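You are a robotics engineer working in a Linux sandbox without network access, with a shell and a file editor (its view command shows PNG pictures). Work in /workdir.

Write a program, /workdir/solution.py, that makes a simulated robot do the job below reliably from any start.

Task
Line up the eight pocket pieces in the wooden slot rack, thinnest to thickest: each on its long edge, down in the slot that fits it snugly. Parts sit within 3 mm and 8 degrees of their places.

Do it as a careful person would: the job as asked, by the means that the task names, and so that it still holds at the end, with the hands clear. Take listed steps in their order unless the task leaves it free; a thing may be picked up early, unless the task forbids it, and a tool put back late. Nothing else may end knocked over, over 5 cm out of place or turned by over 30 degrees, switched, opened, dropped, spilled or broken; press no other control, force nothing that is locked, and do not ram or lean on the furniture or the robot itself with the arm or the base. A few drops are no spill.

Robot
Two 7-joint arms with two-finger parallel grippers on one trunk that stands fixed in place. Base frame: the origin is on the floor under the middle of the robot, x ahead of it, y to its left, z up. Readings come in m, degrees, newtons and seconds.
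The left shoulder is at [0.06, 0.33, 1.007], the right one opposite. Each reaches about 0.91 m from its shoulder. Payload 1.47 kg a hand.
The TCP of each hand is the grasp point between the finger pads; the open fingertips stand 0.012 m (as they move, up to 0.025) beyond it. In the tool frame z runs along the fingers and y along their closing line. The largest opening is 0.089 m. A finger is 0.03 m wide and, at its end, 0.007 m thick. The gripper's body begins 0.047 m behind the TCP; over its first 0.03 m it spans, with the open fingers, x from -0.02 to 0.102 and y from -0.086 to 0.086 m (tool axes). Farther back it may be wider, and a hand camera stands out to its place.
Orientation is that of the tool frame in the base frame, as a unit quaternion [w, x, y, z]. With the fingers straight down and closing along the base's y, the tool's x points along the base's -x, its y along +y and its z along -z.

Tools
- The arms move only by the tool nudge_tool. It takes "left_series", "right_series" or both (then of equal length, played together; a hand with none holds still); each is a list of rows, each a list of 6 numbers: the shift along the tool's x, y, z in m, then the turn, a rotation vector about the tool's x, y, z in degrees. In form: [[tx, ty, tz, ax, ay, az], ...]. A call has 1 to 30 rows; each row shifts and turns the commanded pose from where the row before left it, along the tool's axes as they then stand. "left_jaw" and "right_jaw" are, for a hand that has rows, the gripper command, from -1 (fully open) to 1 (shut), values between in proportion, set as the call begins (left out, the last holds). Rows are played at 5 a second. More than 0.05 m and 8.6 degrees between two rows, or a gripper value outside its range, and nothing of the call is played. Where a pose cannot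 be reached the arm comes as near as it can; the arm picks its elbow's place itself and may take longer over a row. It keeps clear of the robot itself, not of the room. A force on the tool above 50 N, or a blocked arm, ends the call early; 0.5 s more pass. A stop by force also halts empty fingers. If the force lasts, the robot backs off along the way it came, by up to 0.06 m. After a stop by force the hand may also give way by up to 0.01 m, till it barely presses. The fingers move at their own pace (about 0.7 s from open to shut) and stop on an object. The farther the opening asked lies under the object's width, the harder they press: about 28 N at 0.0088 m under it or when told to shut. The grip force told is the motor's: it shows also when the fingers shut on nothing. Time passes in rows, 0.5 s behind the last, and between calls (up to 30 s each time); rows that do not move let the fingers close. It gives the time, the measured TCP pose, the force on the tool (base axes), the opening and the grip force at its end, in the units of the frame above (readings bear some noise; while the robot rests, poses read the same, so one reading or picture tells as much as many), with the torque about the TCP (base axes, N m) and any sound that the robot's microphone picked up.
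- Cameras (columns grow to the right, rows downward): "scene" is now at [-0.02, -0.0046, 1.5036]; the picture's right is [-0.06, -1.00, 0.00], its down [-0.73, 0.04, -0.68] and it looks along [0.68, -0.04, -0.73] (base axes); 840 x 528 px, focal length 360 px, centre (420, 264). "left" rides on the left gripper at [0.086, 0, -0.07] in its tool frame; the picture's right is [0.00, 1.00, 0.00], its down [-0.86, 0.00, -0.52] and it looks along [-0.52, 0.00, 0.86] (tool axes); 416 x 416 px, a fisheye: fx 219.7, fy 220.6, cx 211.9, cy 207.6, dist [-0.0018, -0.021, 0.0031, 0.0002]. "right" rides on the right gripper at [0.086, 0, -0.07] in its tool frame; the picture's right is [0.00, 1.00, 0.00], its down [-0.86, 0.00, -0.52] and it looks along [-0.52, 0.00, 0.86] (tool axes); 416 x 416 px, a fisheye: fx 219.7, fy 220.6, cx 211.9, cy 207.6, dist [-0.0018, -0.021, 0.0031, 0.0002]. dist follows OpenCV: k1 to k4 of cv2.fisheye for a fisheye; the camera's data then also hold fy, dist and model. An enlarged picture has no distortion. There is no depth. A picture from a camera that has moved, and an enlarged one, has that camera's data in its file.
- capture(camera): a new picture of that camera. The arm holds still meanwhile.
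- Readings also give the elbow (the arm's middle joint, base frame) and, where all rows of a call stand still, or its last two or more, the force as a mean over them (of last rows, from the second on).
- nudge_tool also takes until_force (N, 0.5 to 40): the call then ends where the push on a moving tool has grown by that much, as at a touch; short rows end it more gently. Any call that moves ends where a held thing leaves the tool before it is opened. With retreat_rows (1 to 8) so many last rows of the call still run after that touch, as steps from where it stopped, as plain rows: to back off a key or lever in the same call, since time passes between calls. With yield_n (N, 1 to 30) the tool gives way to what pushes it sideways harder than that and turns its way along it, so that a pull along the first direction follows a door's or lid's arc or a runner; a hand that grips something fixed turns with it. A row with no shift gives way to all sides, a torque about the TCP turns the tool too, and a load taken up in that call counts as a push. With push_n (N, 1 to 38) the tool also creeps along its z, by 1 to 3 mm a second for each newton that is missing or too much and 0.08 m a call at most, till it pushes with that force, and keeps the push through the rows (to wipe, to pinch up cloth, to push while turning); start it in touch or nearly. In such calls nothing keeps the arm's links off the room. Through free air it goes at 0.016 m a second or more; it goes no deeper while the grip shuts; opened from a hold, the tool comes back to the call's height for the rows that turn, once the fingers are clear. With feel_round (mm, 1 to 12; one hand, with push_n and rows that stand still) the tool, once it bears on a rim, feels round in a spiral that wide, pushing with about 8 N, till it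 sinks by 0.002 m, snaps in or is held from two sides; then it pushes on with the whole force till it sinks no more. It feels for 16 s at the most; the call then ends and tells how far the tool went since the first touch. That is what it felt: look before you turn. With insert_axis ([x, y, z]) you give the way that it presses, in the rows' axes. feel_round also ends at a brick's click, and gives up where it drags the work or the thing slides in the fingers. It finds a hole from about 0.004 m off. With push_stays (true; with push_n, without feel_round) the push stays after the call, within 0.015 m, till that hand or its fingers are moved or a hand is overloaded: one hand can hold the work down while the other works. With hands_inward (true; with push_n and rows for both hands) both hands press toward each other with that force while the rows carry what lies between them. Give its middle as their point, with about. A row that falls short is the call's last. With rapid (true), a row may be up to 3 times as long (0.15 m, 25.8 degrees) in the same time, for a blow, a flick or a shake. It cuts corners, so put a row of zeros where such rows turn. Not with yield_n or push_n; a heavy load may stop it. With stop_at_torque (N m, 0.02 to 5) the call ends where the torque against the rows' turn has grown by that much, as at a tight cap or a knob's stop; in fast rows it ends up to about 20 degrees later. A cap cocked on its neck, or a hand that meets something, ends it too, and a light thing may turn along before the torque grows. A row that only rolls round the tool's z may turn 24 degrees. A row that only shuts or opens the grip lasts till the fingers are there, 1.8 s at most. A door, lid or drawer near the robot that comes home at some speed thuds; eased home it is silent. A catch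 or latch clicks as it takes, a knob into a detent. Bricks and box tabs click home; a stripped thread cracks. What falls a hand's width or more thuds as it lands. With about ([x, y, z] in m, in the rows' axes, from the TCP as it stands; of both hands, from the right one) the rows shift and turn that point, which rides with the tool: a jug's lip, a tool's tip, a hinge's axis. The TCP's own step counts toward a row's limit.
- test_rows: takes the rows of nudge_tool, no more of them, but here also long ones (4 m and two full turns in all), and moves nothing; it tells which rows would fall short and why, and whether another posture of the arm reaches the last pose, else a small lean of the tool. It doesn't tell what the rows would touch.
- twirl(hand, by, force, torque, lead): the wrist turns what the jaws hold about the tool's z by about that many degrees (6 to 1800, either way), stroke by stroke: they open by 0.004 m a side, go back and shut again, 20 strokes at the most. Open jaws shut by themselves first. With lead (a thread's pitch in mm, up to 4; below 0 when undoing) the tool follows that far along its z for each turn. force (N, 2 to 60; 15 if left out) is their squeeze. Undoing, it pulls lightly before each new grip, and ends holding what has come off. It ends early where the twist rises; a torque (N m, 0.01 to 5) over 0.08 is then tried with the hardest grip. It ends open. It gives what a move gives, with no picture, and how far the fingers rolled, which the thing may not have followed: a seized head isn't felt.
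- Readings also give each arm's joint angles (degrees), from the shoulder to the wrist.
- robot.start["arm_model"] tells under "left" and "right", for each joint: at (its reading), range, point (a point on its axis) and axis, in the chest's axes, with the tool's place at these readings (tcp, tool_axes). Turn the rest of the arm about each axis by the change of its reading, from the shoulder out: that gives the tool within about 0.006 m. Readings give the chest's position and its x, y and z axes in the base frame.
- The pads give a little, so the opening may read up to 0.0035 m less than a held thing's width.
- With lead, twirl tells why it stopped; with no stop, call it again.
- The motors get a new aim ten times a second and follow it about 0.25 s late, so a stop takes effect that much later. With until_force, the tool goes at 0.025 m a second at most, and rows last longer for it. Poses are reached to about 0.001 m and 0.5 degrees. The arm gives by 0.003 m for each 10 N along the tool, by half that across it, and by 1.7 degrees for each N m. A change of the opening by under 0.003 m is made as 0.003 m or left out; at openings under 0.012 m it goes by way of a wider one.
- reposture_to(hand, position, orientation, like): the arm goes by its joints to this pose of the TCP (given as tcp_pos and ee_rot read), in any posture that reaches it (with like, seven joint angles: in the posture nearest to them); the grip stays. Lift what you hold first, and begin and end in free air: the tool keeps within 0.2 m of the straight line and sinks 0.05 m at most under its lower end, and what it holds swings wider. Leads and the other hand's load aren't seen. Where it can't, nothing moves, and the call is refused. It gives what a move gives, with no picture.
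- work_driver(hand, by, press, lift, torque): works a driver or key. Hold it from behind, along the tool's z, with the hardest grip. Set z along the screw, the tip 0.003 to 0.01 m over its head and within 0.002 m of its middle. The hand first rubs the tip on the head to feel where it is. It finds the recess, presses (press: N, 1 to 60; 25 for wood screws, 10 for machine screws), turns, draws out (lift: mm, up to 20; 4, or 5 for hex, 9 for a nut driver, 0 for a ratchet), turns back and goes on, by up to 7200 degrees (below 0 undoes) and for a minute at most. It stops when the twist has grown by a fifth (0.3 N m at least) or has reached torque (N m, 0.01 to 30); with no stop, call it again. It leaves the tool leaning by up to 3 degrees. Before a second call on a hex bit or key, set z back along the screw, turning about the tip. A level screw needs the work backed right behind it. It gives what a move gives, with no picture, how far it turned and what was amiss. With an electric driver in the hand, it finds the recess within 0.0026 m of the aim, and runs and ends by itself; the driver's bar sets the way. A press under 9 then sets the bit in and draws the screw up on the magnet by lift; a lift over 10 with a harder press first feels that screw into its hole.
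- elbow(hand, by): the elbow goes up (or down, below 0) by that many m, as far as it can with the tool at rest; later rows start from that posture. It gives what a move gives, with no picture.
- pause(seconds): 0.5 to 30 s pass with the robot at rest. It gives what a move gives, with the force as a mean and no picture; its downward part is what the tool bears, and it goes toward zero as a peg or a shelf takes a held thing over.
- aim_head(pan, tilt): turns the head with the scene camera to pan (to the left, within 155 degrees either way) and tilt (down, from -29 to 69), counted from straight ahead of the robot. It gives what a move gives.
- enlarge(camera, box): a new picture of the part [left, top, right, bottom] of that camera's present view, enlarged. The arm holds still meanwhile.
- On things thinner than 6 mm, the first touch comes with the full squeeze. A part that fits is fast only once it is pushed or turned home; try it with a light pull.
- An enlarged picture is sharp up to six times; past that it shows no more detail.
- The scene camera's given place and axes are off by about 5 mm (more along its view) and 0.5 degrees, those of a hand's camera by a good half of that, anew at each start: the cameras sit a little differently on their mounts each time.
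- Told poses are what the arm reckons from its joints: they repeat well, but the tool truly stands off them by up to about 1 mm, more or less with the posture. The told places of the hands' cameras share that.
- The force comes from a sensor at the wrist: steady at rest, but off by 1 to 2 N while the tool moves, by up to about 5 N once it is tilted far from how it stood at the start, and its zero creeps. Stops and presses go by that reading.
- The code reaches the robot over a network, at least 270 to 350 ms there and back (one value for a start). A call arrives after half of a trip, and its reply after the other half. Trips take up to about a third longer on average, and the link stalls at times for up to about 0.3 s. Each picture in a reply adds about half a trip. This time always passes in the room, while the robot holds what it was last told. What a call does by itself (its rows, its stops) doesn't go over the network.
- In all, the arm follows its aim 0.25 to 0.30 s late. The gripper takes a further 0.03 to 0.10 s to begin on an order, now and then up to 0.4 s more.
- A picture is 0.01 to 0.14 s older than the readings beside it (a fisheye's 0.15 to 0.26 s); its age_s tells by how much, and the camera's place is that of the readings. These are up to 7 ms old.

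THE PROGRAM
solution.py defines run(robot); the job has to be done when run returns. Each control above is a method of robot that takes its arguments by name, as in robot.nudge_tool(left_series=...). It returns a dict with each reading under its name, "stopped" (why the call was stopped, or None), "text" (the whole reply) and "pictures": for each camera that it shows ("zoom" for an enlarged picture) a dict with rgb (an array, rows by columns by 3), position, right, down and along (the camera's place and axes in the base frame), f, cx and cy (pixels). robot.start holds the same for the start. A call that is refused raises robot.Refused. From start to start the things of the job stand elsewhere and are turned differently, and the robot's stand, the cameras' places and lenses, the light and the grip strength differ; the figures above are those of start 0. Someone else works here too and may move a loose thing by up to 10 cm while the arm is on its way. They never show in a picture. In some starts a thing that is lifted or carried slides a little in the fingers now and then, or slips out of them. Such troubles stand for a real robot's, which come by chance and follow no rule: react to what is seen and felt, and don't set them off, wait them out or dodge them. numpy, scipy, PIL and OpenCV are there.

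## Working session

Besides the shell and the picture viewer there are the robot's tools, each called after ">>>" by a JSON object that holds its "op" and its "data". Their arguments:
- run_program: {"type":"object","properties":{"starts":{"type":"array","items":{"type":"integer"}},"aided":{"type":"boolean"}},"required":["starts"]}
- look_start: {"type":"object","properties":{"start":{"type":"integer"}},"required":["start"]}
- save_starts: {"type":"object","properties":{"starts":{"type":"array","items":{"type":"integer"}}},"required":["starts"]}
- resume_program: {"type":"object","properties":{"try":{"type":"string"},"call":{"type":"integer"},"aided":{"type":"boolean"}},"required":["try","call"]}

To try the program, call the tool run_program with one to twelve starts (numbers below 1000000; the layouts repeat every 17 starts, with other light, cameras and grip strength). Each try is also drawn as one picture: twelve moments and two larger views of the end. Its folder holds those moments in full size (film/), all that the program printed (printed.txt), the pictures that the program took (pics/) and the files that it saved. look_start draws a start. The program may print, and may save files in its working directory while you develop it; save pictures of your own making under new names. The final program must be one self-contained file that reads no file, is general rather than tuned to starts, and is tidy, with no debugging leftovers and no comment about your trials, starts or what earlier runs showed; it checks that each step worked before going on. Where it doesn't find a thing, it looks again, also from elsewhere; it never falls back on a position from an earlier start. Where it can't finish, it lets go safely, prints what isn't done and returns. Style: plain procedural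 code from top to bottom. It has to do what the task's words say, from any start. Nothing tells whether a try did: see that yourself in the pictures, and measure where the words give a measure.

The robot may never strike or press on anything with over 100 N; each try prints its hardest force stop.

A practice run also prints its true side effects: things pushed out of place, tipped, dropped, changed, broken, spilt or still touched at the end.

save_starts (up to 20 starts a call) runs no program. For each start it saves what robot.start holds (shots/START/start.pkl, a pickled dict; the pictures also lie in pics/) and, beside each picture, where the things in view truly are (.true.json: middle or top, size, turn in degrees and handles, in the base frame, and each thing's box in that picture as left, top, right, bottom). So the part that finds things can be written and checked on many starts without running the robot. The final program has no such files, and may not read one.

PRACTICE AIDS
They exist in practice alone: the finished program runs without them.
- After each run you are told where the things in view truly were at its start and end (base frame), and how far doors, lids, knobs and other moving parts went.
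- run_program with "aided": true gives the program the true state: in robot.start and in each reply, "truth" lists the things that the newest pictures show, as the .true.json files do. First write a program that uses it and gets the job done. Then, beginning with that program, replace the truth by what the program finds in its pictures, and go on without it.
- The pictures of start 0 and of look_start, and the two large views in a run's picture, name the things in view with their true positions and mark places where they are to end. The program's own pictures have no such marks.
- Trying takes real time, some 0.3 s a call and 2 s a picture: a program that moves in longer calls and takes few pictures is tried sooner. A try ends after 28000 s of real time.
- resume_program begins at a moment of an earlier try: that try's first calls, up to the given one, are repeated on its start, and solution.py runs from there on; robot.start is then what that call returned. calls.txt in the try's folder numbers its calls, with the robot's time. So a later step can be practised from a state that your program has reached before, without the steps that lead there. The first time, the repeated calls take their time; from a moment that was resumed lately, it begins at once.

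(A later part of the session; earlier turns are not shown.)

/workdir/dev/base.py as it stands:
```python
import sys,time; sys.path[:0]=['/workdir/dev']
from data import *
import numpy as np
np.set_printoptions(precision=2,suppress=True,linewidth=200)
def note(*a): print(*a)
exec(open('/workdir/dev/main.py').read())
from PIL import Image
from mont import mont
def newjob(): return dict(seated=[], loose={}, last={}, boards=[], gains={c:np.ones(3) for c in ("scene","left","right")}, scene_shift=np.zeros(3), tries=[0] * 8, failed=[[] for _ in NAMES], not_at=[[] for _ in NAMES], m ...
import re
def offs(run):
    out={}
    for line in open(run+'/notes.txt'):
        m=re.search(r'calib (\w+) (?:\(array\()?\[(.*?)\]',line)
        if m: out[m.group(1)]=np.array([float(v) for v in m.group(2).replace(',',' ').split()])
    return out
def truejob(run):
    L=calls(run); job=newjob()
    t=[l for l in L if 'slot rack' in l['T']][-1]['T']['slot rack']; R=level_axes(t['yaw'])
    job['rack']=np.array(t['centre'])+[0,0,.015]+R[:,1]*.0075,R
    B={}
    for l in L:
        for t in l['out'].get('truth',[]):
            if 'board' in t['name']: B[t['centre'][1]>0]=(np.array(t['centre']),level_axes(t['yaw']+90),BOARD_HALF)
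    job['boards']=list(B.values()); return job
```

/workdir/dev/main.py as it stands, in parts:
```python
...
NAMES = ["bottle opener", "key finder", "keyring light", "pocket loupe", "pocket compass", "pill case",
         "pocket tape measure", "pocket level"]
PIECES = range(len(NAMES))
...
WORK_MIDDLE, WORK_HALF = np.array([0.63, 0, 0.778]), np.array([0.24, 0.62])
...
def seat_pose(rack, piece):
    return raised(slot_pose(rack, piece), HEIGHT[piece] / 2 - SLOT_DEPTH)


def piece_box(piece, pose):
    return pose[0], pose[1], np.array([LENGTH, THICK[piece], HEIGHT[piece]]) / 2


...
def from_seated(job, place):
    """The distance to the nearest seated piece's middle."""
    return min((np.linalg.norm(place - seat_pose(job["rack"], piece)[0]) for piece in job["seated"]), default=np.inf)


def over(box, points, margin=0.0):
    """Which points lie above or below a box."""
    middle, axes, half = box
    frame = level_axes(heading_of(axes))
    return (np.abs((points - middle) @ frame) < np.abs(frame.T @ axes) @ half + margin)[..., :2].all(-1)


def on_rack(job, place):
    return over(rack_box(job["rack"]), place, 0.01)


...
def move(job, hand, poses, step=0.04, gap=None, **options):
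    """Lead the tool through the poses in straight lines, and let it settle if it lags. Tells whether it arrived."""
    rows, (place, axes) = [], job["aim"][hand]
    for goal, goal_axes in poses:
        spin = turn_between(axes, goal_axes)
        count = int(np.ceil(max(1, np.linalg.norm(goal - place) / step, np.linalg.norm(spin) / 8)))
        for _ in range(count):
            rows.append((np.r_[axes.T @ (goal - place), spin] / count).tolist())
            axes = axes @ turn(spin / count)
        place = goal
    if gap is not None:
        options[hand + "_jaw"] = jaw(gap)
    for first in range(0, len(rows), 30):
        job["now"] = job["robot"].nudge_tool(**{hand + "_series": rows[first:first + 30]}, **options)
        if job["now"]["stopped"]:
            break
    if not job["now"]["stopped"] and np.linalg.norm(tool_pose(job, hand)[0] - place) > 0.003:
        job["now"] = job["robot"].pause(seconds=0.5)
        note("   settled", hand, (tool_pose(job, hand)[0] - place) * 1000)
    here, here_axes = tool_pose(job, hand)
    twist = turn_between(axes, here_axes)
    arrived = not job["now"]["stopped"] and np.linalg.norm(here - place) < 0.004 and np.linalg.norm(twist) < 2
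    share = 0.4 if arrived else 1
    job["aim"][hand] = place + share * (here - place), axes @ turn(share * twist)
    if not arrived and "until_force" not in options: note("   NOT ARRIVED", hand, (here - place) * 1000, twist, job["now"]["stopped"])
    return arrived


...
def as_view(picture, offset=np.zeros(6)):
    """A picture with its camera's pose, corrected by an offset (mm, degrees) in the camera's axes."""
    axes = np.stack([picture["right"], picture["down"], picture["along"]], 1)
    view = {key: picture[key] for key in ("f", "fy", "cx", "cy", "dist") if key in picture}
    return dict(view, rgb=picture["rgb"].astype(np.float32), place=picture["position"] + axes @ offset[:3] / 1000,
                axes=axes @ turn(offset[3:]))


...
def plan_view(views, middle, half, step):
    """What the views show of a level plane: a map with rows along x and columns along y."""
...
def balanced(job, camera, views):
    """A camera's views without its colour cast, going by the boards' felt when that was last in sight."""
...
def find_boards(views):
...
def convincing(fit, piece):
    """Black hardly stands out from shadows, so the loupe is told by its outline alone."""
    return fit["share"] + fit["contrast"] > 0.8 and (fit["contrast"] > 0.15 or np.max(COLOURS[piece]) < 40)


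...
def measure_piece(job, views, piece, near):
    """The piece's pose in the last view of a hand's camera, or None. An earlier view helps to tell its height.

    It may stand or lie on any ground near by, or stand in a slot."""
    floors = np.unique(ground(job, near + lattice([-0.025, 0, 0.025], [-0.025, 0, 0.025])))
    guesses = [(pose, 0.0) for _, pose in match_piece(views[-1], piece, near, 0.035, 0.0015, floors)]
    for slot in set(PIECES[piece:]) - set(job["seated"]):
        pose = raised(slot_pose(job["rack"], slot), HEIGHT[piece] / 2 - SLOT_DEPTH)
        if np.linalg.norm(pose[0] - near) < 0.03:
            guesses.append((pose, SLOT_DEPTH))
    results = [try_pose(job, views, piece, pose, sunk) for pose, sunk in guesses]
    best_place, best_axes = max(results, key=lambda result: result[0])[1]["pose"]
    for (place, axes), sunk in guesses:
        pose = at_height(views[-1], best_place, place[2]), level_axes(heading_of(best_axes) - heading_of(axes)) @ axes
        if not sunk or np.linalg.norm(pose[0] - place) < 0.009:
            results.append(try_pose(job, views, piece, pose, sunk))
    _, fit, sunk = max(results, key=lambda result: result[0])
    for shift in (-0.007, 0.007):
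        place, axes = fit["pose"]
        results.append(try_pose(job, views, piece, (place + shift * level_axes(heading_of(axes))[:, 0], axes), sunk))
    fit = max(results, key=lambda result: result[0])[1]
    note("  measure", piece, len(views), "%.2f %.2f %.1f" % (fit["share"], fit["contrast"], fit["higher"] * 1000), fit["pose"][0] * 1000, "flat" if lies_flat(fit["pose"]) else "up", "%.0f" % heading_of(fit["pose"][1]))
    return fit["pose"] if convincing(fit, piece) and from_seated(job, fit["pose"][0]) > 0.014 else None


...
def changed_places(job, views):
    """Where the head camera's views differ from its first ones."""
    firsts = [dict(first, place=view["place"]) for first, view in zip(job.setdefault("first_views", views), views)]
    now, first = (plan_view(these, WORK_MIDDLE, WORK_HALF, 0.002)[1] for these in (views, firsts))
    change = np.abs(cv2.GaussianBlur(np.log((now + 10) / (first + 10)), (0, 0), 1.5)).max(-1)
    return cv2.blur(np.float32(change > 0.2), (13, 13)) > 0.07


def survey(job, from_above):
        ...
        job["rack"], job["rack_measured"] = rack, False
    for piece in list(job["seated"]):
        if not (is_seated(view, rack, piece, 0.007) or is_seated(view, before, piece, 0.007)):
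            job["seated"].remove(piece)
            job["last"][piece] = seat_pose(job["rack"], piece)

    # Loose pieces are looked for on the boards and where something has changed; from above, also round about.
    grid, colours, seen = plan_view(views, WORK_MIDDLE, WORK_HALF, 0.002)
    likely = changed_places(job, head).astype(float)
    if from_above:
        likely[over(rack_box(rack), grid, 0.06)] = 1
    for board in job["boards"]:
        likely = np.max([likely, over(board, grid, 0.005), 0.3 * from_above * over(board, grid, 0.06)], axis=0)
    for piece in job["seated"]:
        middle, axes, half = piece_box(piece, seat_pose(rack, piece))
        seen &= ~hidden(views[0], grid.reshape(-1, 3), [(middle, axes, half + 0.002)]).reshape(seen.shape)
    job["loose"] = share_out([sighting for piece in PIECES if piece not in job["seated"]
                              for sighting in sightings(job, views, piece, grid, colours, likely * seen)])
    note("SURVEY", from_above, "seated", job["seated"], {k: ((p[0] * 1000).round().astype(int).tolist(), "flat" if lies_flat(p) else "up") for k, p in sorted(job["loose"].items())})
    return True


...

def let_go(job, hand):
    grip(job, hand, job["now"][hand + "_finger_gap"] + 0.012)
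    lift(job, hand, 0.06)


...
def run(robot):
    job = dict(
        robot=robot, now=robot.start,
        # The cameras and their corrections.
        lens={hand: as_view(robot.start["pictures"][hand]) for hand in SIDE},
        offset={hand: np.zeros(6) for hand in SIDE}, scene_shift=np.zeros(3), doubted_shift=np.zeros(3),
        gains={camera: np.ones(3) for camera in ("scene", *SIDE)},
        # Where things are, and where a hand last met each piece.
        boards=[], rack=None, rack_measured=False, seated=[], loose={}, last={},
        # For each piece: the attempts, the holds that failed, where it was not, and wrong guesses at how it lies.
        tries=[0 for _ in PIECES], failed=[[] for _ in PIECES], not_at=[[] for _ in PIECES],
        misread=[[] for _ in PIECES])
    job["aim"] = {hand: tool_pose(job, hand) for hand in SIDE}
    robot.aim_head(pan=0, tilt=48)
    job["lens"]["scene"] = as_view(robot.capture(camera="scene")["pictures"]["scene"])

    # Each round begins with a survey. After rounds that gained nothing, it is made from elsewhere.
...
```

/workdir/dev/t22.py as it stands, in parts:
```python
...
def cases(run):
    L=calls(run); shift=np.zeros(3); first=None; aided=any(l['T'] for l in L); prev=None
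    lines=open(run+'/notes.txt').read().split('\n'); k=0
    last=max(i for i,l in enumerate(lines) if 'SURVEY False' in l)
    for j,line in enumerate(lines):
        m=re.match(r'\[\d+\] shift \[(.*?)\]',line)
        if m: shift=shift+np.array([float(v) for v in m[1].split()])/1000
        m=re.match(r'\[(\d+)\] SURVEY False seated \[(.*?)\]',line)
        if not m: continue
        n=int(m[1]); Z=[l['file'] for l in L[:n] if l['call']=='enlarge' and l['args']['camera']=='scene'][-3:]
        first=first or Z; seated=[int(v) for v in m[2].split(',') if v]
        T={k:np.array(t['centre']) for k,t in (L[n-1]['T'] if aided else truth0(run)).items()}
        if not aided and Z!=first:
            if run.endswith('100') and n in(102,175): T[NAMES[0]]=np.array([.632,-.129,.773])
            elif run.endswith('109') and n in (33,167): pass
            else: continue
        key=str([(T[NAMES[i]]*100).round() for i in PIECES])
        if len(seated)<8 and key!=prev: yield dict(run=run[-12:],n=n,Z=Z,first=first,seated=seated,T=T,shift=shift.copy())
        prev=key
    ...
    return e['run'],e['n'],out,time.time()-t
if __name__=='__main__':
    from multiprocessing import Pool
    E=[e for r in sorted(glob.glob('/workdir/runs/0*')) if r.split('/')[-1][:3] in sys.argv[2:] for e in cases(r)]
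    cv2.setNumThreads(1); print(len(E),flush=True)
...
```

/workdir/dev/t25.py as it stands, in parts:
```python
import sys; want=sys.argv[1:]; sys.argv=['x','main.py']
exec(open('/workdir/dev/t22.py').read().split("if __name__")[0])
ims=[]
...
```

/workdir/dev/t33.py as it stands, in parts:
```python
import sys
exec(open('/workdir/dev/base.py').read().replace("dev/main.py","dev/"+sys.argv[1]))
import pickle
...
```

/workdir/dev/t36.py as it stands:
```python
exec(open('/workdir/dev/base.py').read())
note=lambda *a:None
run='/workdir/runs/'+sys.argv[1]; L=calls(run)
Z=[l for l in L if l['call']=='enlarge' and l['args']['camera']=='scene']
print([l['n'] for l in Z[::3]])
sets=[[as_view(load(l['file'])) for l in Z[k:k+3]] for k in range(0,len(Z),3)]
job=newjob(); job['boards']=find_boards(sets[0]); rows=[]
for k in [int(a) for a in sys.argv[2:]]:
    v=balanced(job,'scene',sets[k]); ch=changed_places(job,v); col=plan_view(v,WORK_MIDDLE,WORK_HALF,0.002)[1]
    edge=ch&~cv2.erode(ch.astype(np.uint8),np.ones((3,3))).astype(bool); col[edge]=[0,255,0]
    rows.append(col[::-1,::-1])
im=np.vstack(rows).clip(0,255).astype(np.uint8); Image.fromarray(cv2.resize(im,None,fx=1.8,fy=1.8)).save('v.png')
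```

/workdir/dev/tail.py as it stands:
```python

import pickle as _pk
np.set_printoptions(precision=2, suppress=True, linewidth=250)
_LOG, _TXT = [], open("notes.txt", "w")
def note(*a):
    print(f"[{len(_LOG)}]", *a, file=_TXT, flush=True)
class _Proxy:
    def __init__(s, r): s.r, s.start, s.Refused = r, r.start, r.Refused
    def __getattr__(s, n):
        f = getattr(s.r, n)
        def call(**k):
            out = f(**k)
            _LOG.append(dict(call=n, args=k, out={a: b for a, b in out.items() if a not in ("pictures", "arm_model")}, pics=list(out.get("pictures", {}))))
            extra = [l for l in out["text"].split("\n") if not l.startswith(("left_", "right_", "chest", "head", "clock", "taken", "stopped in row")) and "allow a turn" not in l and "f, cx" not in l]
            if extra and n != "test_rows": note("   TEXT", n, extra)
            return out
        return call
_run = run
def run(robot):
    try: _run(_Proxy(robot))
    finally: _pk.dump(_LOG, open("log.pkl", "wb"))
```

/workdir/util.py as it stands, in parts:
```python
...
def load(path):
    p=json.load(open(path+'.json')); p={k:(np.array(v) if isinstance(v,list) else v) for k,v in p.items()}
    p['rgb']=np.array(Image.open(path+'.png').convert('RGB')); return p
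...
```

View /workdir/dev/v.png

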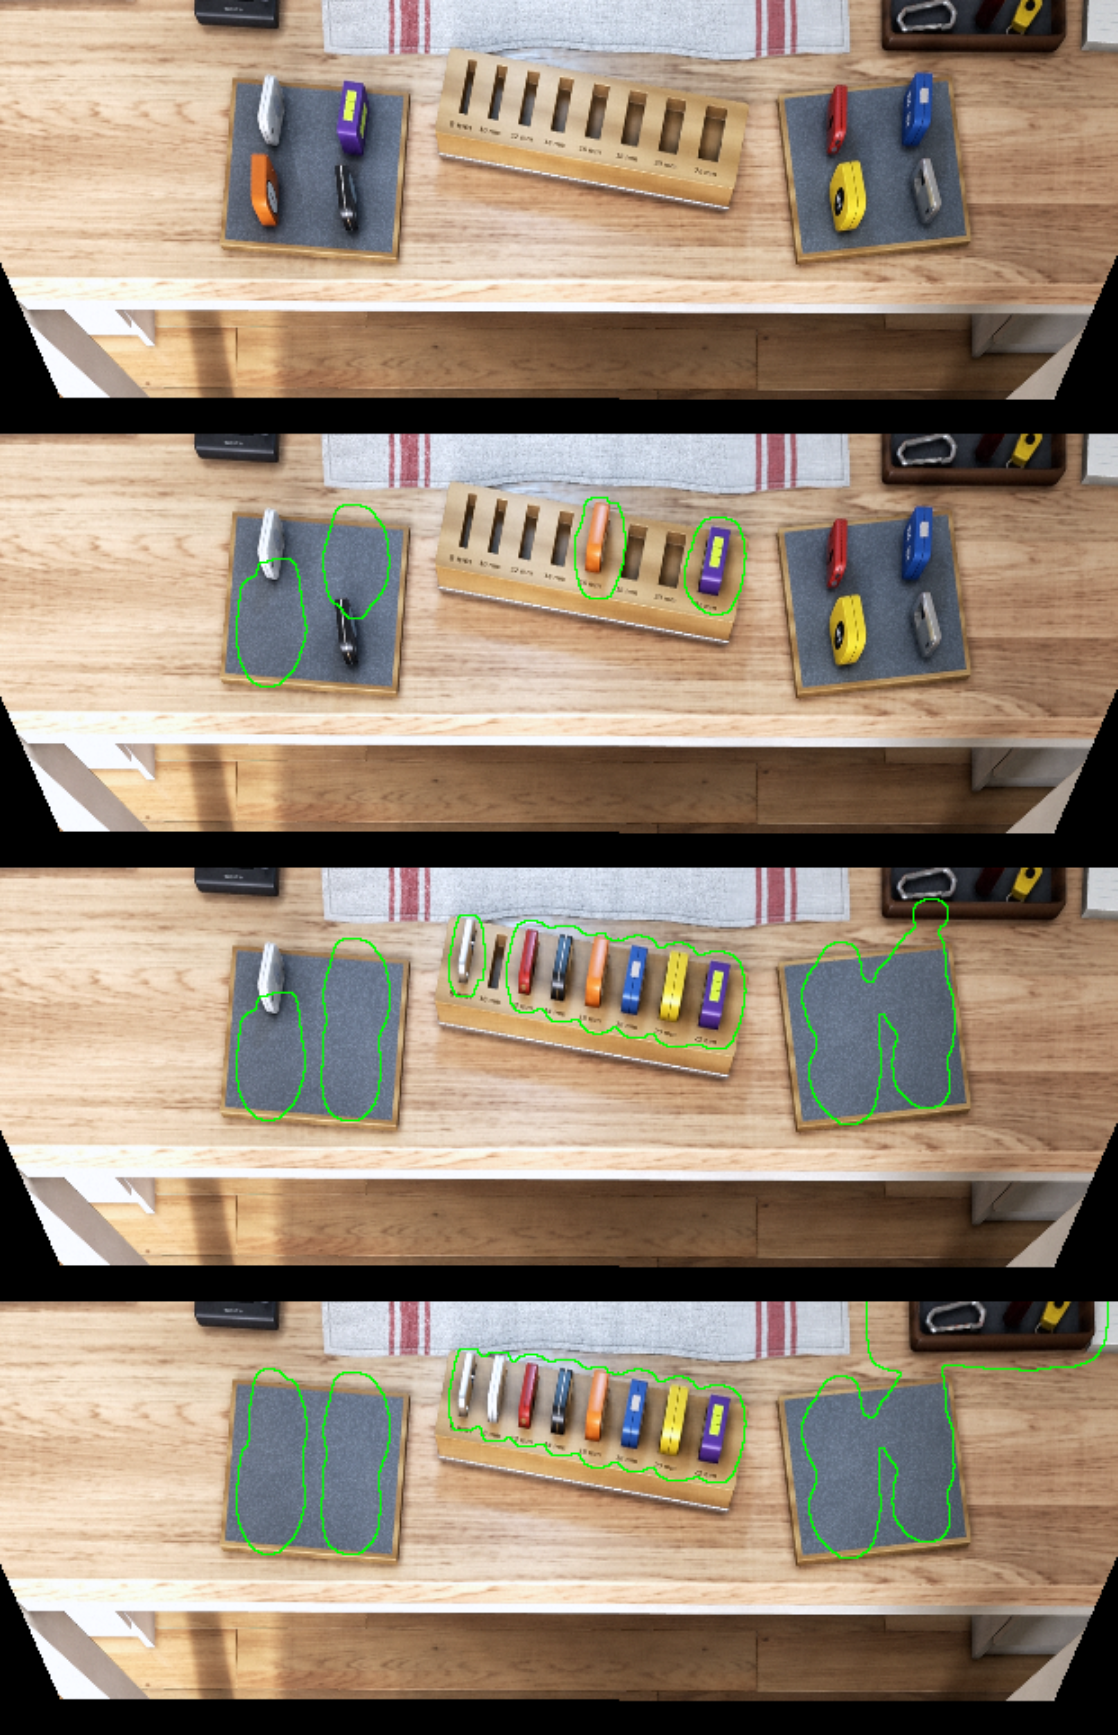

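```bash
cd /workdir && cp dev/main.py dev/main_v8.py && python - <<'E'
s=open('dev/main.py').read()
def rep(old,new):
    global s
    assert s.count(old)==1,old
    s=s.replace(old,new)
rep('''        job["now"] = job["robot"].pause(seconds=0.5)
''','''        job["now"] = job["robot"].nudge_tool(**{hand + "_series": [[0] * 6] * 3})
''')
rep('''    """Where the head camera's views differ from its first ones."""''',
    '''    """From 0 to 1: where the head camera's views differ from its first ones over a patch as broad as a piece."""''')
rep('''    return cv2.blur(np.float32(change > 0.2), (13, 13)) > 0.07
''','''    share = cv2.blur(np.float32(change > 0.2), (13, 13))
    return np.minimum(share / 0.4, 1) * (share > 0.07)
''')
rep('''    likely = changed_places(job, head).astype(float)
''','''    likely = changed_places(job, head)
''')
rep('''    for piece in job["seated"]:
        middle, axes, half = piece_box(piece, seat_pose(rack, piece))
''','''    job["likely"] = grid[likely > 0.7]
    for piece in job["seated"]:
        middle, axes, half = piece_box(piece, seat_pose(rack, piece))
''')
rep('''    return fit["pose"] if convincing(fit, piece) and from_seated(job, fit["pose"][0]) > 0.014 else None
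''','''
    # Where no piece is to be expected there are other things, so only a very clear outline counts.
    place = fit["pose"][0]
    expected = on_rack(job, place) or (np.linalg.norm((job["likely"] - place)[:, :2], axis=1) < 0.008).any()
    believed = convincing(fit, piece) and (expected or fit["share"] > 0.92)
    return fit["pose"] if believed and from_seated(job, place) > 0.014 else None
''')
rep('''            let_go(job, hand)
            return looks_seated''','''            let_go(job, hand)
            job["last"][piece] = seat_pose(job["rack"], piece)
            return looks_seated''')
rep('''        # Where things are, and where a hand last met each piece.
        boards=[], rack=None, rack_measured=False, seated=[], loose={}, last={},''','''        # Where things are, where a hand last met each piece, and the places where one is to be expected.
        boards=[], rack=None, rack_measured=False, seated=[], loose={}, last={}, likely=None,''')
open('dev/main.py','w').write(s)
E
cd dev; sed -i 's/edge=ch&~cv2.erode(ch.astype(np.uint8),np.ones((3,3))).astype(bool); col\[edge\]=\[0,255,0\]/[col.__setitem__(m\&~cv2.erode(m.astype(np.uint8),np.ones((3,3))).astype(bool),c) for m,c in ((ch>0,[0,255,0]),(ch>0.7,[255,0,255]))]; print(ch[-25:,:140].max())/' t36.py; sed -i 's/rows.append(col\[::-1,::-1\])/rows.append(col[::-1,::-1][:170])/' t36.py; python t36.py 030_start149 0 2; grep -n '"last"' main.py
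```

```text
[5, 57, 190, 227, 244, 261, 277, 302]
0.0
1.0
718:    found = [(2.5, job["last"][piece])] if piece in job["last"] else []
778:            job["last"][piece] = seat_pose(job["rack"], piece)
976:        job["loose"][piece], job["last"][piece], place = pose, pose, pose[0]
989:        job["last"][others[0]] = job["last"].pop(piece)
1048:        job["last"][piece] = place + shift, axes
1167:        job["last"][piece] = raised((foot[0], axes), tallness(piece, hold["flat"]) / 2)
1216:    del job["loose"][piece], job["last"][piece]
1226:            job["last"][piece] = seat_pose(job["rack"], piece)
```

View /workdir/dev/v.png

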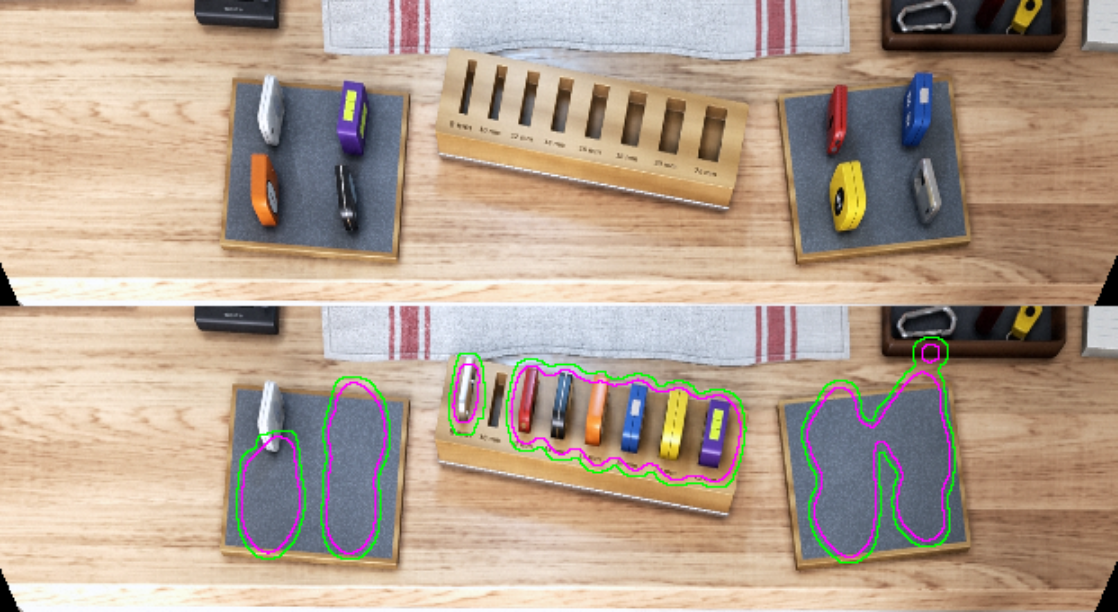

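```bash
cd /workdir && python - <<'E'
s=open('dev/main.py').read()
def rep(old,new):
    global s
    assert s.count(old)==1,old
    s=s.replace(old,new)
rep('''differ from its first ones over a patch as broad as a piece."""''','''differ from its first ones, in patches large enough for a piece."""''')
rep('''    change = np.abs(cv2.GaussianBlur(np.log((now + 10) / (first + 10)), (0, 0), 1.5)).max(-1)
    share = cv2.blur(np.float32(change > 0.2), (13, 13))
    return np.minimum(share / 0.4, 1) * (share > 0.07)
''','''    changed = np.abs(cv2.GaussianBlur(np.log((now + 25) / (first + 25)), (0, 0), 1.5)).max(-1) > 0.17
    patches = cv2.connectedComponents(np.uint8(changed))[1]
    share = cv2.blur(np.float32(changed & (np.bincount(patches.ravel())[patches] > 100)), (13, 13))
    return np.minimum(share / 0.25, 1) * (share > 0.07)
''')
open('dev/main.py','w').write(s)
E
cd dev; cat > t37.py <<'E'
import sys; runs=sys.argv[1:]; sys.argv=['x','main.py']
exec(open('/workdir/dev/t22.py').read().split("if __name__")[0])
def one(e):
    mk=lambda Z:[dict(v,place=v['place']+e['shift']) for v in (as_view(load(f)) for f in Z)]
    job=newjob(); fv=mk(e['first']); job['boards']=find_boards(fv); job['first_views']=balanced(job,'scene',fv)
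    v=balanced(job,'scene',mk(e['Z'])); lk=changed_places(job,v); grid=plan_view(v,WORK_MIDDLE,WORK_HALF,0.002)[0]
    P=grid[lk>0.7]; out=[]
    for i in PIECES:
        c=e['T'][NAMES[i]]
        if i in e['seated'] or c[2]<0.7 or any(over(b,c,0.005) for b in job['boards']): continue
        out.append((e['run'],e['n'],i,(c*1000).round().tolist(),round(1000*np.linalg.norm((P-c)[:,:2],axis=1).min(initial=1))))
    far=(lk>0)&(grid[...,0]>max(b[0][0] for b in job['boards'])+0.135)&(np.abs(grid[...,1]-np.mean([b[0][1] for b in job['boards']]))>0.22)
    return out,(e['run'],e['n'],int(far.sum()))
from multiprocessing import Pool
E=[e for r in sorted(glob.glob('/workdir/runs/0*')) if r.split('/')[-1][:3] in runs and glob.glob(r+'/notes.txt') for e in cases(r)]
cv2.setNumThreads(1); R=Pool(2).map(one,E,1)
O=[o for r in R for o in r[0]]; print(len(E),len(O),'low',len([o for o in O if o[3][2]<790]))
for o in O:
    if o[4]>4: print(*o)
print([r[1] for r in R if r[1][2]])
E
python t36.py 030_start149 0 2; timeout 550 python t37.py 020 021 024 025 027 028 | cut -c1-600 | tail -40
```

```text
[5, 57, 190, 227, 244, 261, 277, 302]
0.0
0.0
153 124 low 40
[('/027_start12', 235, 94), ('/027_start12', 334, 102), ('/028_start12', 304, 102)]
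```

```bash
cd /workdir; ls; ls dev; wc -l dev/main.py solution.py; cat dev/mk.sh; cat dev/final.py
```

```text
__pycache__
ba.py
dev
fg.py
kin.py
mont.py
pics
runs
shots
solution.py
start0
tab.py
util.py
aided.py
b.sh
base.py
brief.py
clean.py
data.py
exp1.py
exp2.py
exp3.py
final.py
inject.py
inject2.py
inject3.py
inject4.py
lint.py
main.py
main_v3.py
main_v4.py
main_v5.py
main_v6.py
main_v7.py
main_v8.py
mk.sh
mont_cli.py
moves.py
see.py
show.sh
t1.py
t10.py
t11.py
t12.py
t13.py
t13o.py
t14.py
t15.py
t2.py
t20.py
t21.py
t22.py
t23.py
t24.py
t25.py
t3.py
t30.py
t31.py
t32.py
t33.py
t34.py
t35.py
t36.py
t37.py
t4.py
t5.py
t6.py
t7.py
t8.py
t9.py
tail.py
trace.py
track.py
v.png
  1291 dev/main.py
  1303 solution.py
  2594 total
#!/bin/sh
cd /workdir && cat dev/main.py dev/tail.py $1 > solution.py && python -m py_compile solution.py
"""Build the clean solution.py from dev/main.py (drops the note lines)."""
import re, sys, ast
src = open("/workdir/dev/main.py").read()
out = []
for line in src.split("\n"):
    s = line.strip()
    if s.startswith("note(") or re.match(r"if .*: note\(", s):
        continue
    out.append(line.replace("Refused as why:", "Refused:"))
text = "\n".join(out)
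ast.parse(text)
assert "note(" not in text
open(sys.argv[1] if len(sys.argv) > 1 else "/workdir/solution.py", "w").write(text)
print("lines", len(out), "long:", [(i + 1, len(l)) for i, l in enumerate(out) if len(l) > 120])
```

```bash
cd /workdir; sed -n 1,420p dev/main.py
```

```text
"""Line up the eight pocket pieces in the slot rack, each down in the slot that fits it.

The head camera finds the boards, the rack and the pieces. A hand's camera measures each piece before it is
taken and its slot before it is put in; the finger gap confirms which piece is held. After any mishap the
table is surveyed again. A pose is a pair (place, axes) in the base frame, and `job` holds what is known.
"""
from itertools import combinations, product

import cv2
import numpy as np
from scipy.ndimage import gaussian_filter1d
from scipy.optimize import linear_sum_assignment
from scipy.spatial.transform import Rotation

# The pieces, thinnest first. A piece's x runs along it, its y through it, and its z up when it stands.
NAMES = ["bottle opener", "key finder", "keyring light", "pocket loupe", "pocket compass", "pill case",
         "pocket tape measure", "pocket level"]
PIECES = range(len(NAMES))
LENGTH = 0.058
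THICK = np.array([8, 10, 12, 14, 16, 18, 20, 22]) / 1000
HEIGHT = np.array([26, 30, 27, 30, 33, 29, 34, 27]) / 1000
ROUNDING = np.array([7, 11, 8, 12, 10, 5, 12, 4]) / 1000
COLOURS = [[[160, 158, 160], [100, 99, 99]], [[207, 206, 207], [138, 142, 146]], [[150, 28, 30]], [[22, 22, 25]],
           [[210, 100, 35]], [[35, 72, 150]], [[205, 175, 45], [205, 190, 90]], [[85, 42, 150]]]
FELT = [74, 82, 95]
GROUND_COLOURS = [FELT, [42, 46, 54], [180, 140, 110], [175, 135, 80], [70, 48, 28]]

# The rack's place is on its top, on the line through the slots' middles; its x runs from thin to thick.
SLOT_AT = np.array([-140, -107, -72, -35, 4, 45, 88, 133]) / 1000
SLOT_PLAY, SLOT_LENGTH, SLOT_DEPTH = 0.0013, 0.0604, 0.012
RACK_MIDDLE, RACK_HALF = np.array([0, -0.0075, -0.015]), np.array([0.1675, 0.048, 0.015])
BOARD_HALF = np.array([0.095, 0.100, 0.004])
TABLE_Z, BOARD_Z, RACK_Z, CARRY_Z = 0.760, 0.768, 0.790, 0.828
WORK_MIDDLE, WORK_HALF = np.array([0.63, 0, 0.778]), np.array([0.24, 0.62])

# The robot.
SIDE, OTHER = {"left": 1, "right": -1}, {"left": "right", "right": "left"}
OPENING, FINGER_HALF, FINGER_THICK = 0.0888, 0.015, 0.00723
CAMERA_AT = np.array([0.086, 0, -0.070])
CAMERA_AXES = Rotation.from_matrix([[0, -0.8557, -0.5175], [1, 0, 0], [0, -0.5175, 0.8557]]).as_matrix()
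POSTURE = [-30, 20, 30, 110, -20, 50, 10]
LEANS = (0, 10, 20, 30, 40)
UP = np.array([0.0, 0.0, 1.0])


# ---------------------------------------------------------------- geometry

def turn(degrees):
    return Rotation.from_rotvec(np.radians(degrees)).as_matrix()


def turn_between(axes, other):
    return np.degrees(Rotation.from_matrix(axes.T @ other).as_rotvec())


def level_axes(heading):
    return turn(UP * heading)


def heading_of(axes):
    return np.degrees(np.arctan2(axes[1, 0], axes[0, 0]))


def lattice(xs, ys, zs=(0,)):
    return np.stack(np.meshgrid(xs, ys, zs, indexing="ij"), -1).reshape(-1, 3)


def raised(pose, height):
    return pose[0] + height * UP, pose[1]


def alike(pose, other, distance):
    return np.linalg.norm((pose[0] - other[0])[:2]) < distance and np.linalg.norm(turn_between(pose[1], other[1])) < 3.5


def lies_flat(pose):
    return abs(pose[1][2, 1]) > 0.7


def tallness(piece, flat):
    return THICK[piece] if flat else HEIGHT[piece]


def slot_pose(rack, slot):
    """The middle of a slot's mouth, with x along the slot and away from the robot."""
    origin, axes = rack
    along = axes[:, 1] * np.sign(axes[0, 1])
    return origin + axes[:, 0] * SLOT_AT[slot], np.stack([along, np.cross(axes[:, 2], along), axes[:, 2]], 1)


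def seat_pose(rack, piece):
    return raised(slot_pose(rack, piece), HEIGHT[piece] / 2 - SLOT_DEPTH)


def piece_box(piece, pose):
    return pose[0], pose[1], np.array([LENGTH, THICK[piece], HEIGHT[piece]]) / 2


def rack_box(rack):
    return rack[0] + rack[1] @ RACK_MIDDLE, rack[1], RACK_HALF


def other_pieces(job, piece):
    """The boxes (middle, axes, half size) of all pieces but one."""
    poses = {**job["loose"], **{seated: seat_pose(job["rack"], seated) for seated in job["seated"]}}
    return [piece_box(other, pose) for other, pose in poses.items() if other != piece]


def from_seated(job, place):
    """The distance to the nearest seated piece's middle."""
    return min((np.linalg.norm(place - seat_pose(job["rack"], piece)[0]) for piece in job["seated"]), default=np.inf)


def over(box, points, margin=0.0):
    """Which points lie above or below a box."""
    middle, axes, half = box
    frame = level_axes(heading_of(axes))
    return (np.abs((points - middle) @ frame) < np.abs(frame.T @ axes) @ half + margin)[..., :2].all(-1)


def on_rack(job, place):
    return over(rack_box(job["rack"]), place, 0.01)


def ground(job, points, boxes=()):
    """The height of the table, a board, the rack or one of the boxes under each point."""
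    heights = np.full(points.shape[:-1], TABLE_Z)
    for box in [*job["boards"], rack_box(job["rack"]), *boxes]:
        heights = np.maximum(heights, over(box, points) * (box[0][2] + np.abs(box[1][2]) @ box[2]))
    return heights


# ---------------------------------------------------------------- moving

def tool_pose(job, hand):
    w, x, y, z = job["now"][hand + "_ee_rot"]
    return np.array(job["now"][hand + "_tcp_pos"], float), Rotation.from_quat([x, y, z, w]).as_matrix()


def tool_axes(axes, lean):
    """Fingers down, closing along y, the camera toward x, and the wrist leaning back from x."""
    return axes @ turn([0, -lean, 0]) @ np.diag([1.0, -1.0, -1.0])


def tip_length(gap):
    return 0.024 - 0.0137 * (gap / OPENING) ** 2.6


def face_hold(hand, piece, lean):
    """A hold on the faces of a standing piece, above the part that goes into the slot.

    A low hold reaches down to the ground instead. The fingers may stand aside, and open by the spare."""
    return dict(hand=hand, lean=lean, width=THICK[piece], low=False, flat=False, aside=0.0, spare=0.016)


def hold_pose(hold, foot):
    """The tool's pose that sets the foot of a held piece at this pose."""
    axes, lean = tool_axes(foot[1], hold["lean"]), np.radians(hold["lean"])
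    ahead, rise = (0.012 * np.sin(lean), 0.001) if hold["low"] else (0, SLOT_DEPTH + 0.002)
    tip = [ahead + hold["aside"], 0, rise + FINGER_HALF * np.sin(lean)]
    return foot[0] + foot[1] @ tip - tip_length(hold["width"]) * axes[:, 2], axes


def shoulder(hand):
    return np.array([0.06, 0.33 * SIDE[hand], 1.007])


def outward_axes(hand, place):
    """Level axes whose x points from the shoulder to a place."""
    x, y, _ = place - shoulder(hand)
    return level_axes(np.degrees(np.arctan2(y, x)))


def stretch(hand, pose):
    """How far the wrist is from the shoulder."""
    place, axes = pose
    wrist = place - 0.247 * axes[:, 2] - shoulder(hand)
    along = wrist @ axes[:, 2]
    return np.hypot(along, np.linalg.norm(wrist - along * axes[:, 2]) - 0.076)


def reaches(hold, foot):
    limit = 0.635 if hold["lean"] == LEANS[-1] else 0.60
    return stretch(hold["hand"], raised(hold_pose(hold, foot), 0.04)) < limit


def jaw(gap):
    return float(np.clip(1 - 2 * gap / OPENING, -1, 1))


def move(job, hand, poses, step=0.04, gap=None, **options):
    """Lead the tool through the poses in straight lines, and let it settle if it lags. Tells whether it arrived."""
    rows, (place, axes) = [], job["aim"][hand]
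    for goal, goal_axes in poses:
        spin = turn_between(axes, goal_axes)
        count = int(np.ceil(max(1, np.linalg.norm(goal - place) / step, np.linalg.norm(spin) / 8)))
        for _ in range(count):
            rows.append((np.r_[axes.T @ (goal - place), spin] / count).tolist())
            axes = axes @ turn(spin / count)
        place = goal
    if gap is not None:
        options[hand + "_jaw"] = jaw(gap)
    for first in range(0, len(rows), 30):
        job["now"] = job["robot"].nudge_tool(**{hand + "_series": rows[first:first + 30]}, **options)
        if job["now"]["stopped"]:
            break
    if not job["now"]["stopped"] and np.linalg.norm(tool_pose(job, hand)[0] - place) > 0.003:
        job["now"] = job["robot"].nudge_tool(**{hand + "_series": [[0] * 6] * 3})
        note("   settled", hand, (tool_pose(job, hand)[0] - place) * 1000)
    here, here_axes = tool_pose(job, hand)
    twist = turn_between(axes, here_axes)
    arrived = not job["now"]["stopped"] and np.linalg.norm(here - place) < 0.004 and np.linalg.norm(twist) < 2
    share = 0.4 if arrived else 1
    job["aim"][hand] = place + share * (here - place), axes @ turn(share * twist)
    if not arrived and "until_force" not in options: note("   NOT ARRIVED", hand, (here - place) * 1000, twist, job["now"]["stopped"])
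    return arrived


def travel(job, hand, pose, gap=None, step=0.04):
    """Go to a pose through free air, rising first if it lies higher."""
    for _ in range(2):
        here = job["aim"][hand]
        if move(job, hand, [raised(here, max(0, pose[0][2] - here[0][2])), pose], step, gap):
            return True
    return False


def lift(job, hand, height):
    return move(job, hand, [raised(job["aim"][hand], height)], step=0.02)


def grip(job, hand, gap):
    job["now"] = job["robot"].nudge_tool(**{hand + "_series": [[0] * 6], hand + "_jaw": jaw(gap)})


def loaded(job, hand):
    return job["now"][hand + "_grip_force"] > 5 and job["now"][hand + "_finger_gap"] > 0.003


def holding(job, hold):
    """Whether the finger gap is that of the piece."""
    off = job["now"][hold["hand"] + "_finger_gap"] - hold["width"]
    return abs(off) < (0.001 if hold["width"] < 0.025 else 0.0035)


def park(job, hand):
    """Take the empty hand out of the head camera's view and put the arm in its usual posture."""
    pose = np.array([0.40, 0.60 * SIDE[hand], 1.02]), tool_axes(level_axes(35 * SIDE[hand]), 0)
    place = tool_pose(job, hand)[0]
    if np.linalg.norm(place - pose[0]) < 0.01:
        return
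    if place[2] < 0.97:
        move(job, hand, [(np.r_[place[:2], max(place[2], 0.90)], job["aim"][hand][1]), pose])
    x, y, z, w = Rotation.from_matrix(pose[1]).as_quat().tolist()
    try:
        job["now"] = job["robot"].reposture_to(hand=hand, position=pose[0].tolist(), orientation=[w, x, y, z],
                                               like=POSTURE)
        job["aim"][hand] = tool_pose(job, hand)
    except job["robot"].Refused as why:
        note("   REFUSED park", why)
        travel(job, hand, pose)


# ---------------------------------------------------------------- cameras

def as_view(picture, offset=np.zeros(6)):
    """A picture with its camera's pose, corrected by an offset (mm, degrees) in the camera's axes."""
    axes = np.stack([picture["right"], picture["down"], picture["along"]], 1)
    view = {key: picture[key] for key in ("f", "fy", "cx", "cy", "dist") if key in picture}
    return dict(view, rgb=picture["rgb"].astype(np.float32), place=picture["position"] + axes @ offset[:3] / 1000,
                axes=axes @ turn(offset[3:]))


def project(view, points):
    x, y, z = np.moveaxis((points - view["place"]) @ view["axes"], -1, 0)
    if "dist" in view:
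        radius = np.hypot(x, y) + 1e-9
        angle = np.arctan2(radius, z)
        scale = angle * np.polyval([*view["dist"][::-1], 1], angle ** 2) / radius
    else:
        scale = 1 / np.maximum(z, 1e-3)
    return np.stack([view["cx"] + view["f"] * scale * x, view["cy"] + view.get("fy", view["f"]) * scale * y], -1)


def at_height(view, points, height):
    """Where the lines of sight to the points cross a level plane."""
    eye = view["place"]
    return eye + (points - eye) * (height - eye[2]) / (points[..., 2:] - eye[2])


def colours_at(view, pixels):
    """The colours at these pixels, and which of them lie in the picture."""
    flat = (pixels - 0.5).astype(np.float32).reshape(len(pixels), -1, 2)
    colours = cv2.remap(view["rgb"], flat[..., 0], flat[..., 1], cv2.INTER_LINEAR, borderMode=cv2.BORDER_REPLICATE)
    return colours.reshape(*pixels.shape[:-1], 3), ((pixels > 0) & (pixels < view["rgb"].shape[1::-1])).all(-1)


def hand_look(job, hand, points=None):
    """A picture from a hand's camera: all of its view, or the part round the points enlarged."""
    if points is None:
        picture = job["robot"].capture(camera=hand)["pictures"][hand]
    else:
        place, axes = tool_pose(job, hand)
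        lens = dict(job["lens"][hand], place=place + axes @ CAMERA_AT, axes=axes @ CAMERA_AXES)
        pixels = project(lens, points)
        half = np.clip(np.ptp(pixels, axis=0).max() / 2, 35, 105)
        middle = np.clip((pixels.min(0) + pixels.max(0)) / 2, 40 + half, len(lens["rgb"]) - 40 - half)
        box = np.r_[middle - half, middle + half].astype(int).tolist()
        picture = job["robot"].enlarge(camera=hand, box=box)["pictures"]["zoom"]
    return balanced(job, hand, [as_view(picture, job["offset"][hand])])[0]


def looks_from_head(job):
    """Enlarged pictures of the table's middle and both sides from the head camera."""
    lens, views = job["lens"]["scene"], []
    size = np.array(lens["rgb"].shape[1::-1])
    for y in (0.0, 0.36, -0.36):
        spot = WORK_MIDDLE + [0, y, 0]
        half = size / size[0] * lens["f"] * 0.28 / ((spot - lens["place"]) @ lens["axes"][:, 2])
        middle = np.clip(project(lens, spot), half, size - half)
        box = np.r_[middle - half, middle + half].astype(int).tolist()
        view = as_view(job["robot"].enlarge(camera="scene", box=box)["pictures"]["zoom"])
        views.append(dict(view, place=view["place"] + job["scene_shift"]))
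    return views


def looks_from_above(job):
    """The same from the hands' cameras, which also see what the rack hides from the head."""
    x, views = np.mean([board[0][0] for board in job["boards"]] or WORK_MIDDLE[0]), []
    for hand, y in (("left", 0.0), ("left", 0.33), ("right", -0.33)):
        park(job, OTHER[hand])
        travel(job, hand, (np.array([x - 0.04, y, TABLE_Z + 0.27]), tool_axes(np.eye(3), 10)), OPENING)
        views.append(hand_look(job, hand, lattice([x - 0.17, x + 0.2], [y - 0.19, y + 0.19], [TABLE_Z])))
    return views


def best_view(views, point):
    return min(views, key=lambda view: abs(project(view, point)[0] - view["rgb"].shape[1] / 2))


def plan_view(views, middle, half, step):
    """What the views show of a level plane: a map with rows along x and columns along y."""
    xs, ys = (c + np.arange(-h, h + step / 2, step) for c, h in zip(middle, half))
    grid = lattice(xs, ys, middle[2:]).reshape(len(xs), len(ys), 3)
    colours, seen = np.zeros(grid.shape, np.float32), np.zeros(grid.shape[:2], bool)
    for view in views:
        more, inside = colours_at(view, project(view, grid))
        colours[inside & ~seen] = more[inside & ~seen]
        seen |= inside
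    return grid, colours, seen


def sweep(grid, layers, pattern, headings, size):
    """Slide a pattern, one kernel for each layer of a map, over it; gives a map of scores for each heading."""
    step = grid[1, 0, 0] - grid[0, 0, 0]
    span = np.arange(-int(size / step), int(size / step) + 1) * step
    offsets = np.stack(np.meshgrid(span, span, indexing="ij"), -1)
    return np.array([sum(cv2.filter2D(np.float32(layer), -1, kernel, borderType=cv2.BORDER_CONSTANT)
                         for layer, kernel in zip(layers, pattern(offsets, heading))) for heading in headings])


def scan(grid, layers, pattern, headings, size, allowed=True):
    """The best score, place and heading of a pattern on a map."""
    scores = np.where(allowed, sweep(grid, layers, pattern, headings, size), -9)
    heading, row, column = np.unravel_index(scores.argmax(), scores.shape)
    return scores.max(), grid[row, column], headings[heading]


def tint(colours):
    """Hue and brightness, scaled by how much each may vary with the light."""
    red, green, blue = np.moveaxis(np.log(np.asarray(colours, np.float32) + 20), -1, 0)
    return np.stack([(red - green) / 0.12, (blue - green) / 0.12, (red + green + blue) / 3 / 0.35], -1)


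def distance_to(colours, shades):
    return np.linalg.norm(tint(colours)[..., None, :] - tint(shades), axis=-1).min(-1)


def background(colours, step):
    """The colours that prevail round each point of a map."""
    return cv2.medianBlur(np.clip(colours, 0, 255).astype(np.uint8), 2 * int(0.04 / step) + 1).astype(np.float32)


def likeness(colours, piece, around):
    """From 0 to 1: whether a colour is nearer to the piece's than to another piece's, a ground's or the one around.

    Steel and white are no rivals to each other."""
    rivals = [shade for other in PIECES if other != piece and {other, piece} != {0, 1} for shade in COLOURS[other]]
    nearest = np.minimum(distance_to(colours, rivals + GROUND_COLOURS), distance_to(colours, around[..., None, :]))
    return 1 / (1 + np.exp(np.clip(2 * (distance_to(colours, COLOURS[piece]) - nearest), -20, 20)))


def balanced(job, camera, views):
    """A camera's views without its colour cast, going by the boards' felt when that was last in sight."""
    grid, colours, seen = plan_view(views, np.r_[WORK_MIDDLE[:2], BOARD_Z], WORK_HALF, 0.004)
    on_board = sum(over(board, grid, -0.015) for board in job["boards"]) > 0
    felt = colours[seen & on_board & (distance_to(colours, [FELT]) < 1.6)]
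    if len(felt) > 200:
        gains = FELT / np.median(felt, axis=0)
        job["gains"][camera] = gains / gains.mean()
    return [dict(view, rgb=np.float32(view["rgb"] * job["gains"][camera])) for view in views]


def adjust(misses, trust, x, stiffness, scale):
    """Least squares that outliers do not sway, with springs that draw the unknowns toward zero."""
    slopes = np.stack([(misses(x + 0.01 * unit) - misses(x)) / 0.01 for unit in np.eye(len(x))], 1)
    springs = np.square(stiffness)
    for _ in range(8):
        errors = misses(x)
        weighted = slopes.T * trust / (1 + (errors / scale) ** 2)
        x = x - np.linalg.solve(weighted @ slopes + np.diag(springs), weighted @ errors + springs * x)
    return x


def find_edges(view, points, normals, tangents, reach):
    """Where the picture brightens most along each normal; gives the rays there, which are in view, and how sharp."""
    steps = np.linspace(-reach, reach, 2 * int(reach / 0.0001) + 1)
    spread = np.linspace(-0.0015, 0.0015, 7)
    lines = points[:, None] + steps[:, None] * normals[:, None]
    patches = lines[:, :, None] + spread[:, None] * tangents[:, None, None]
```

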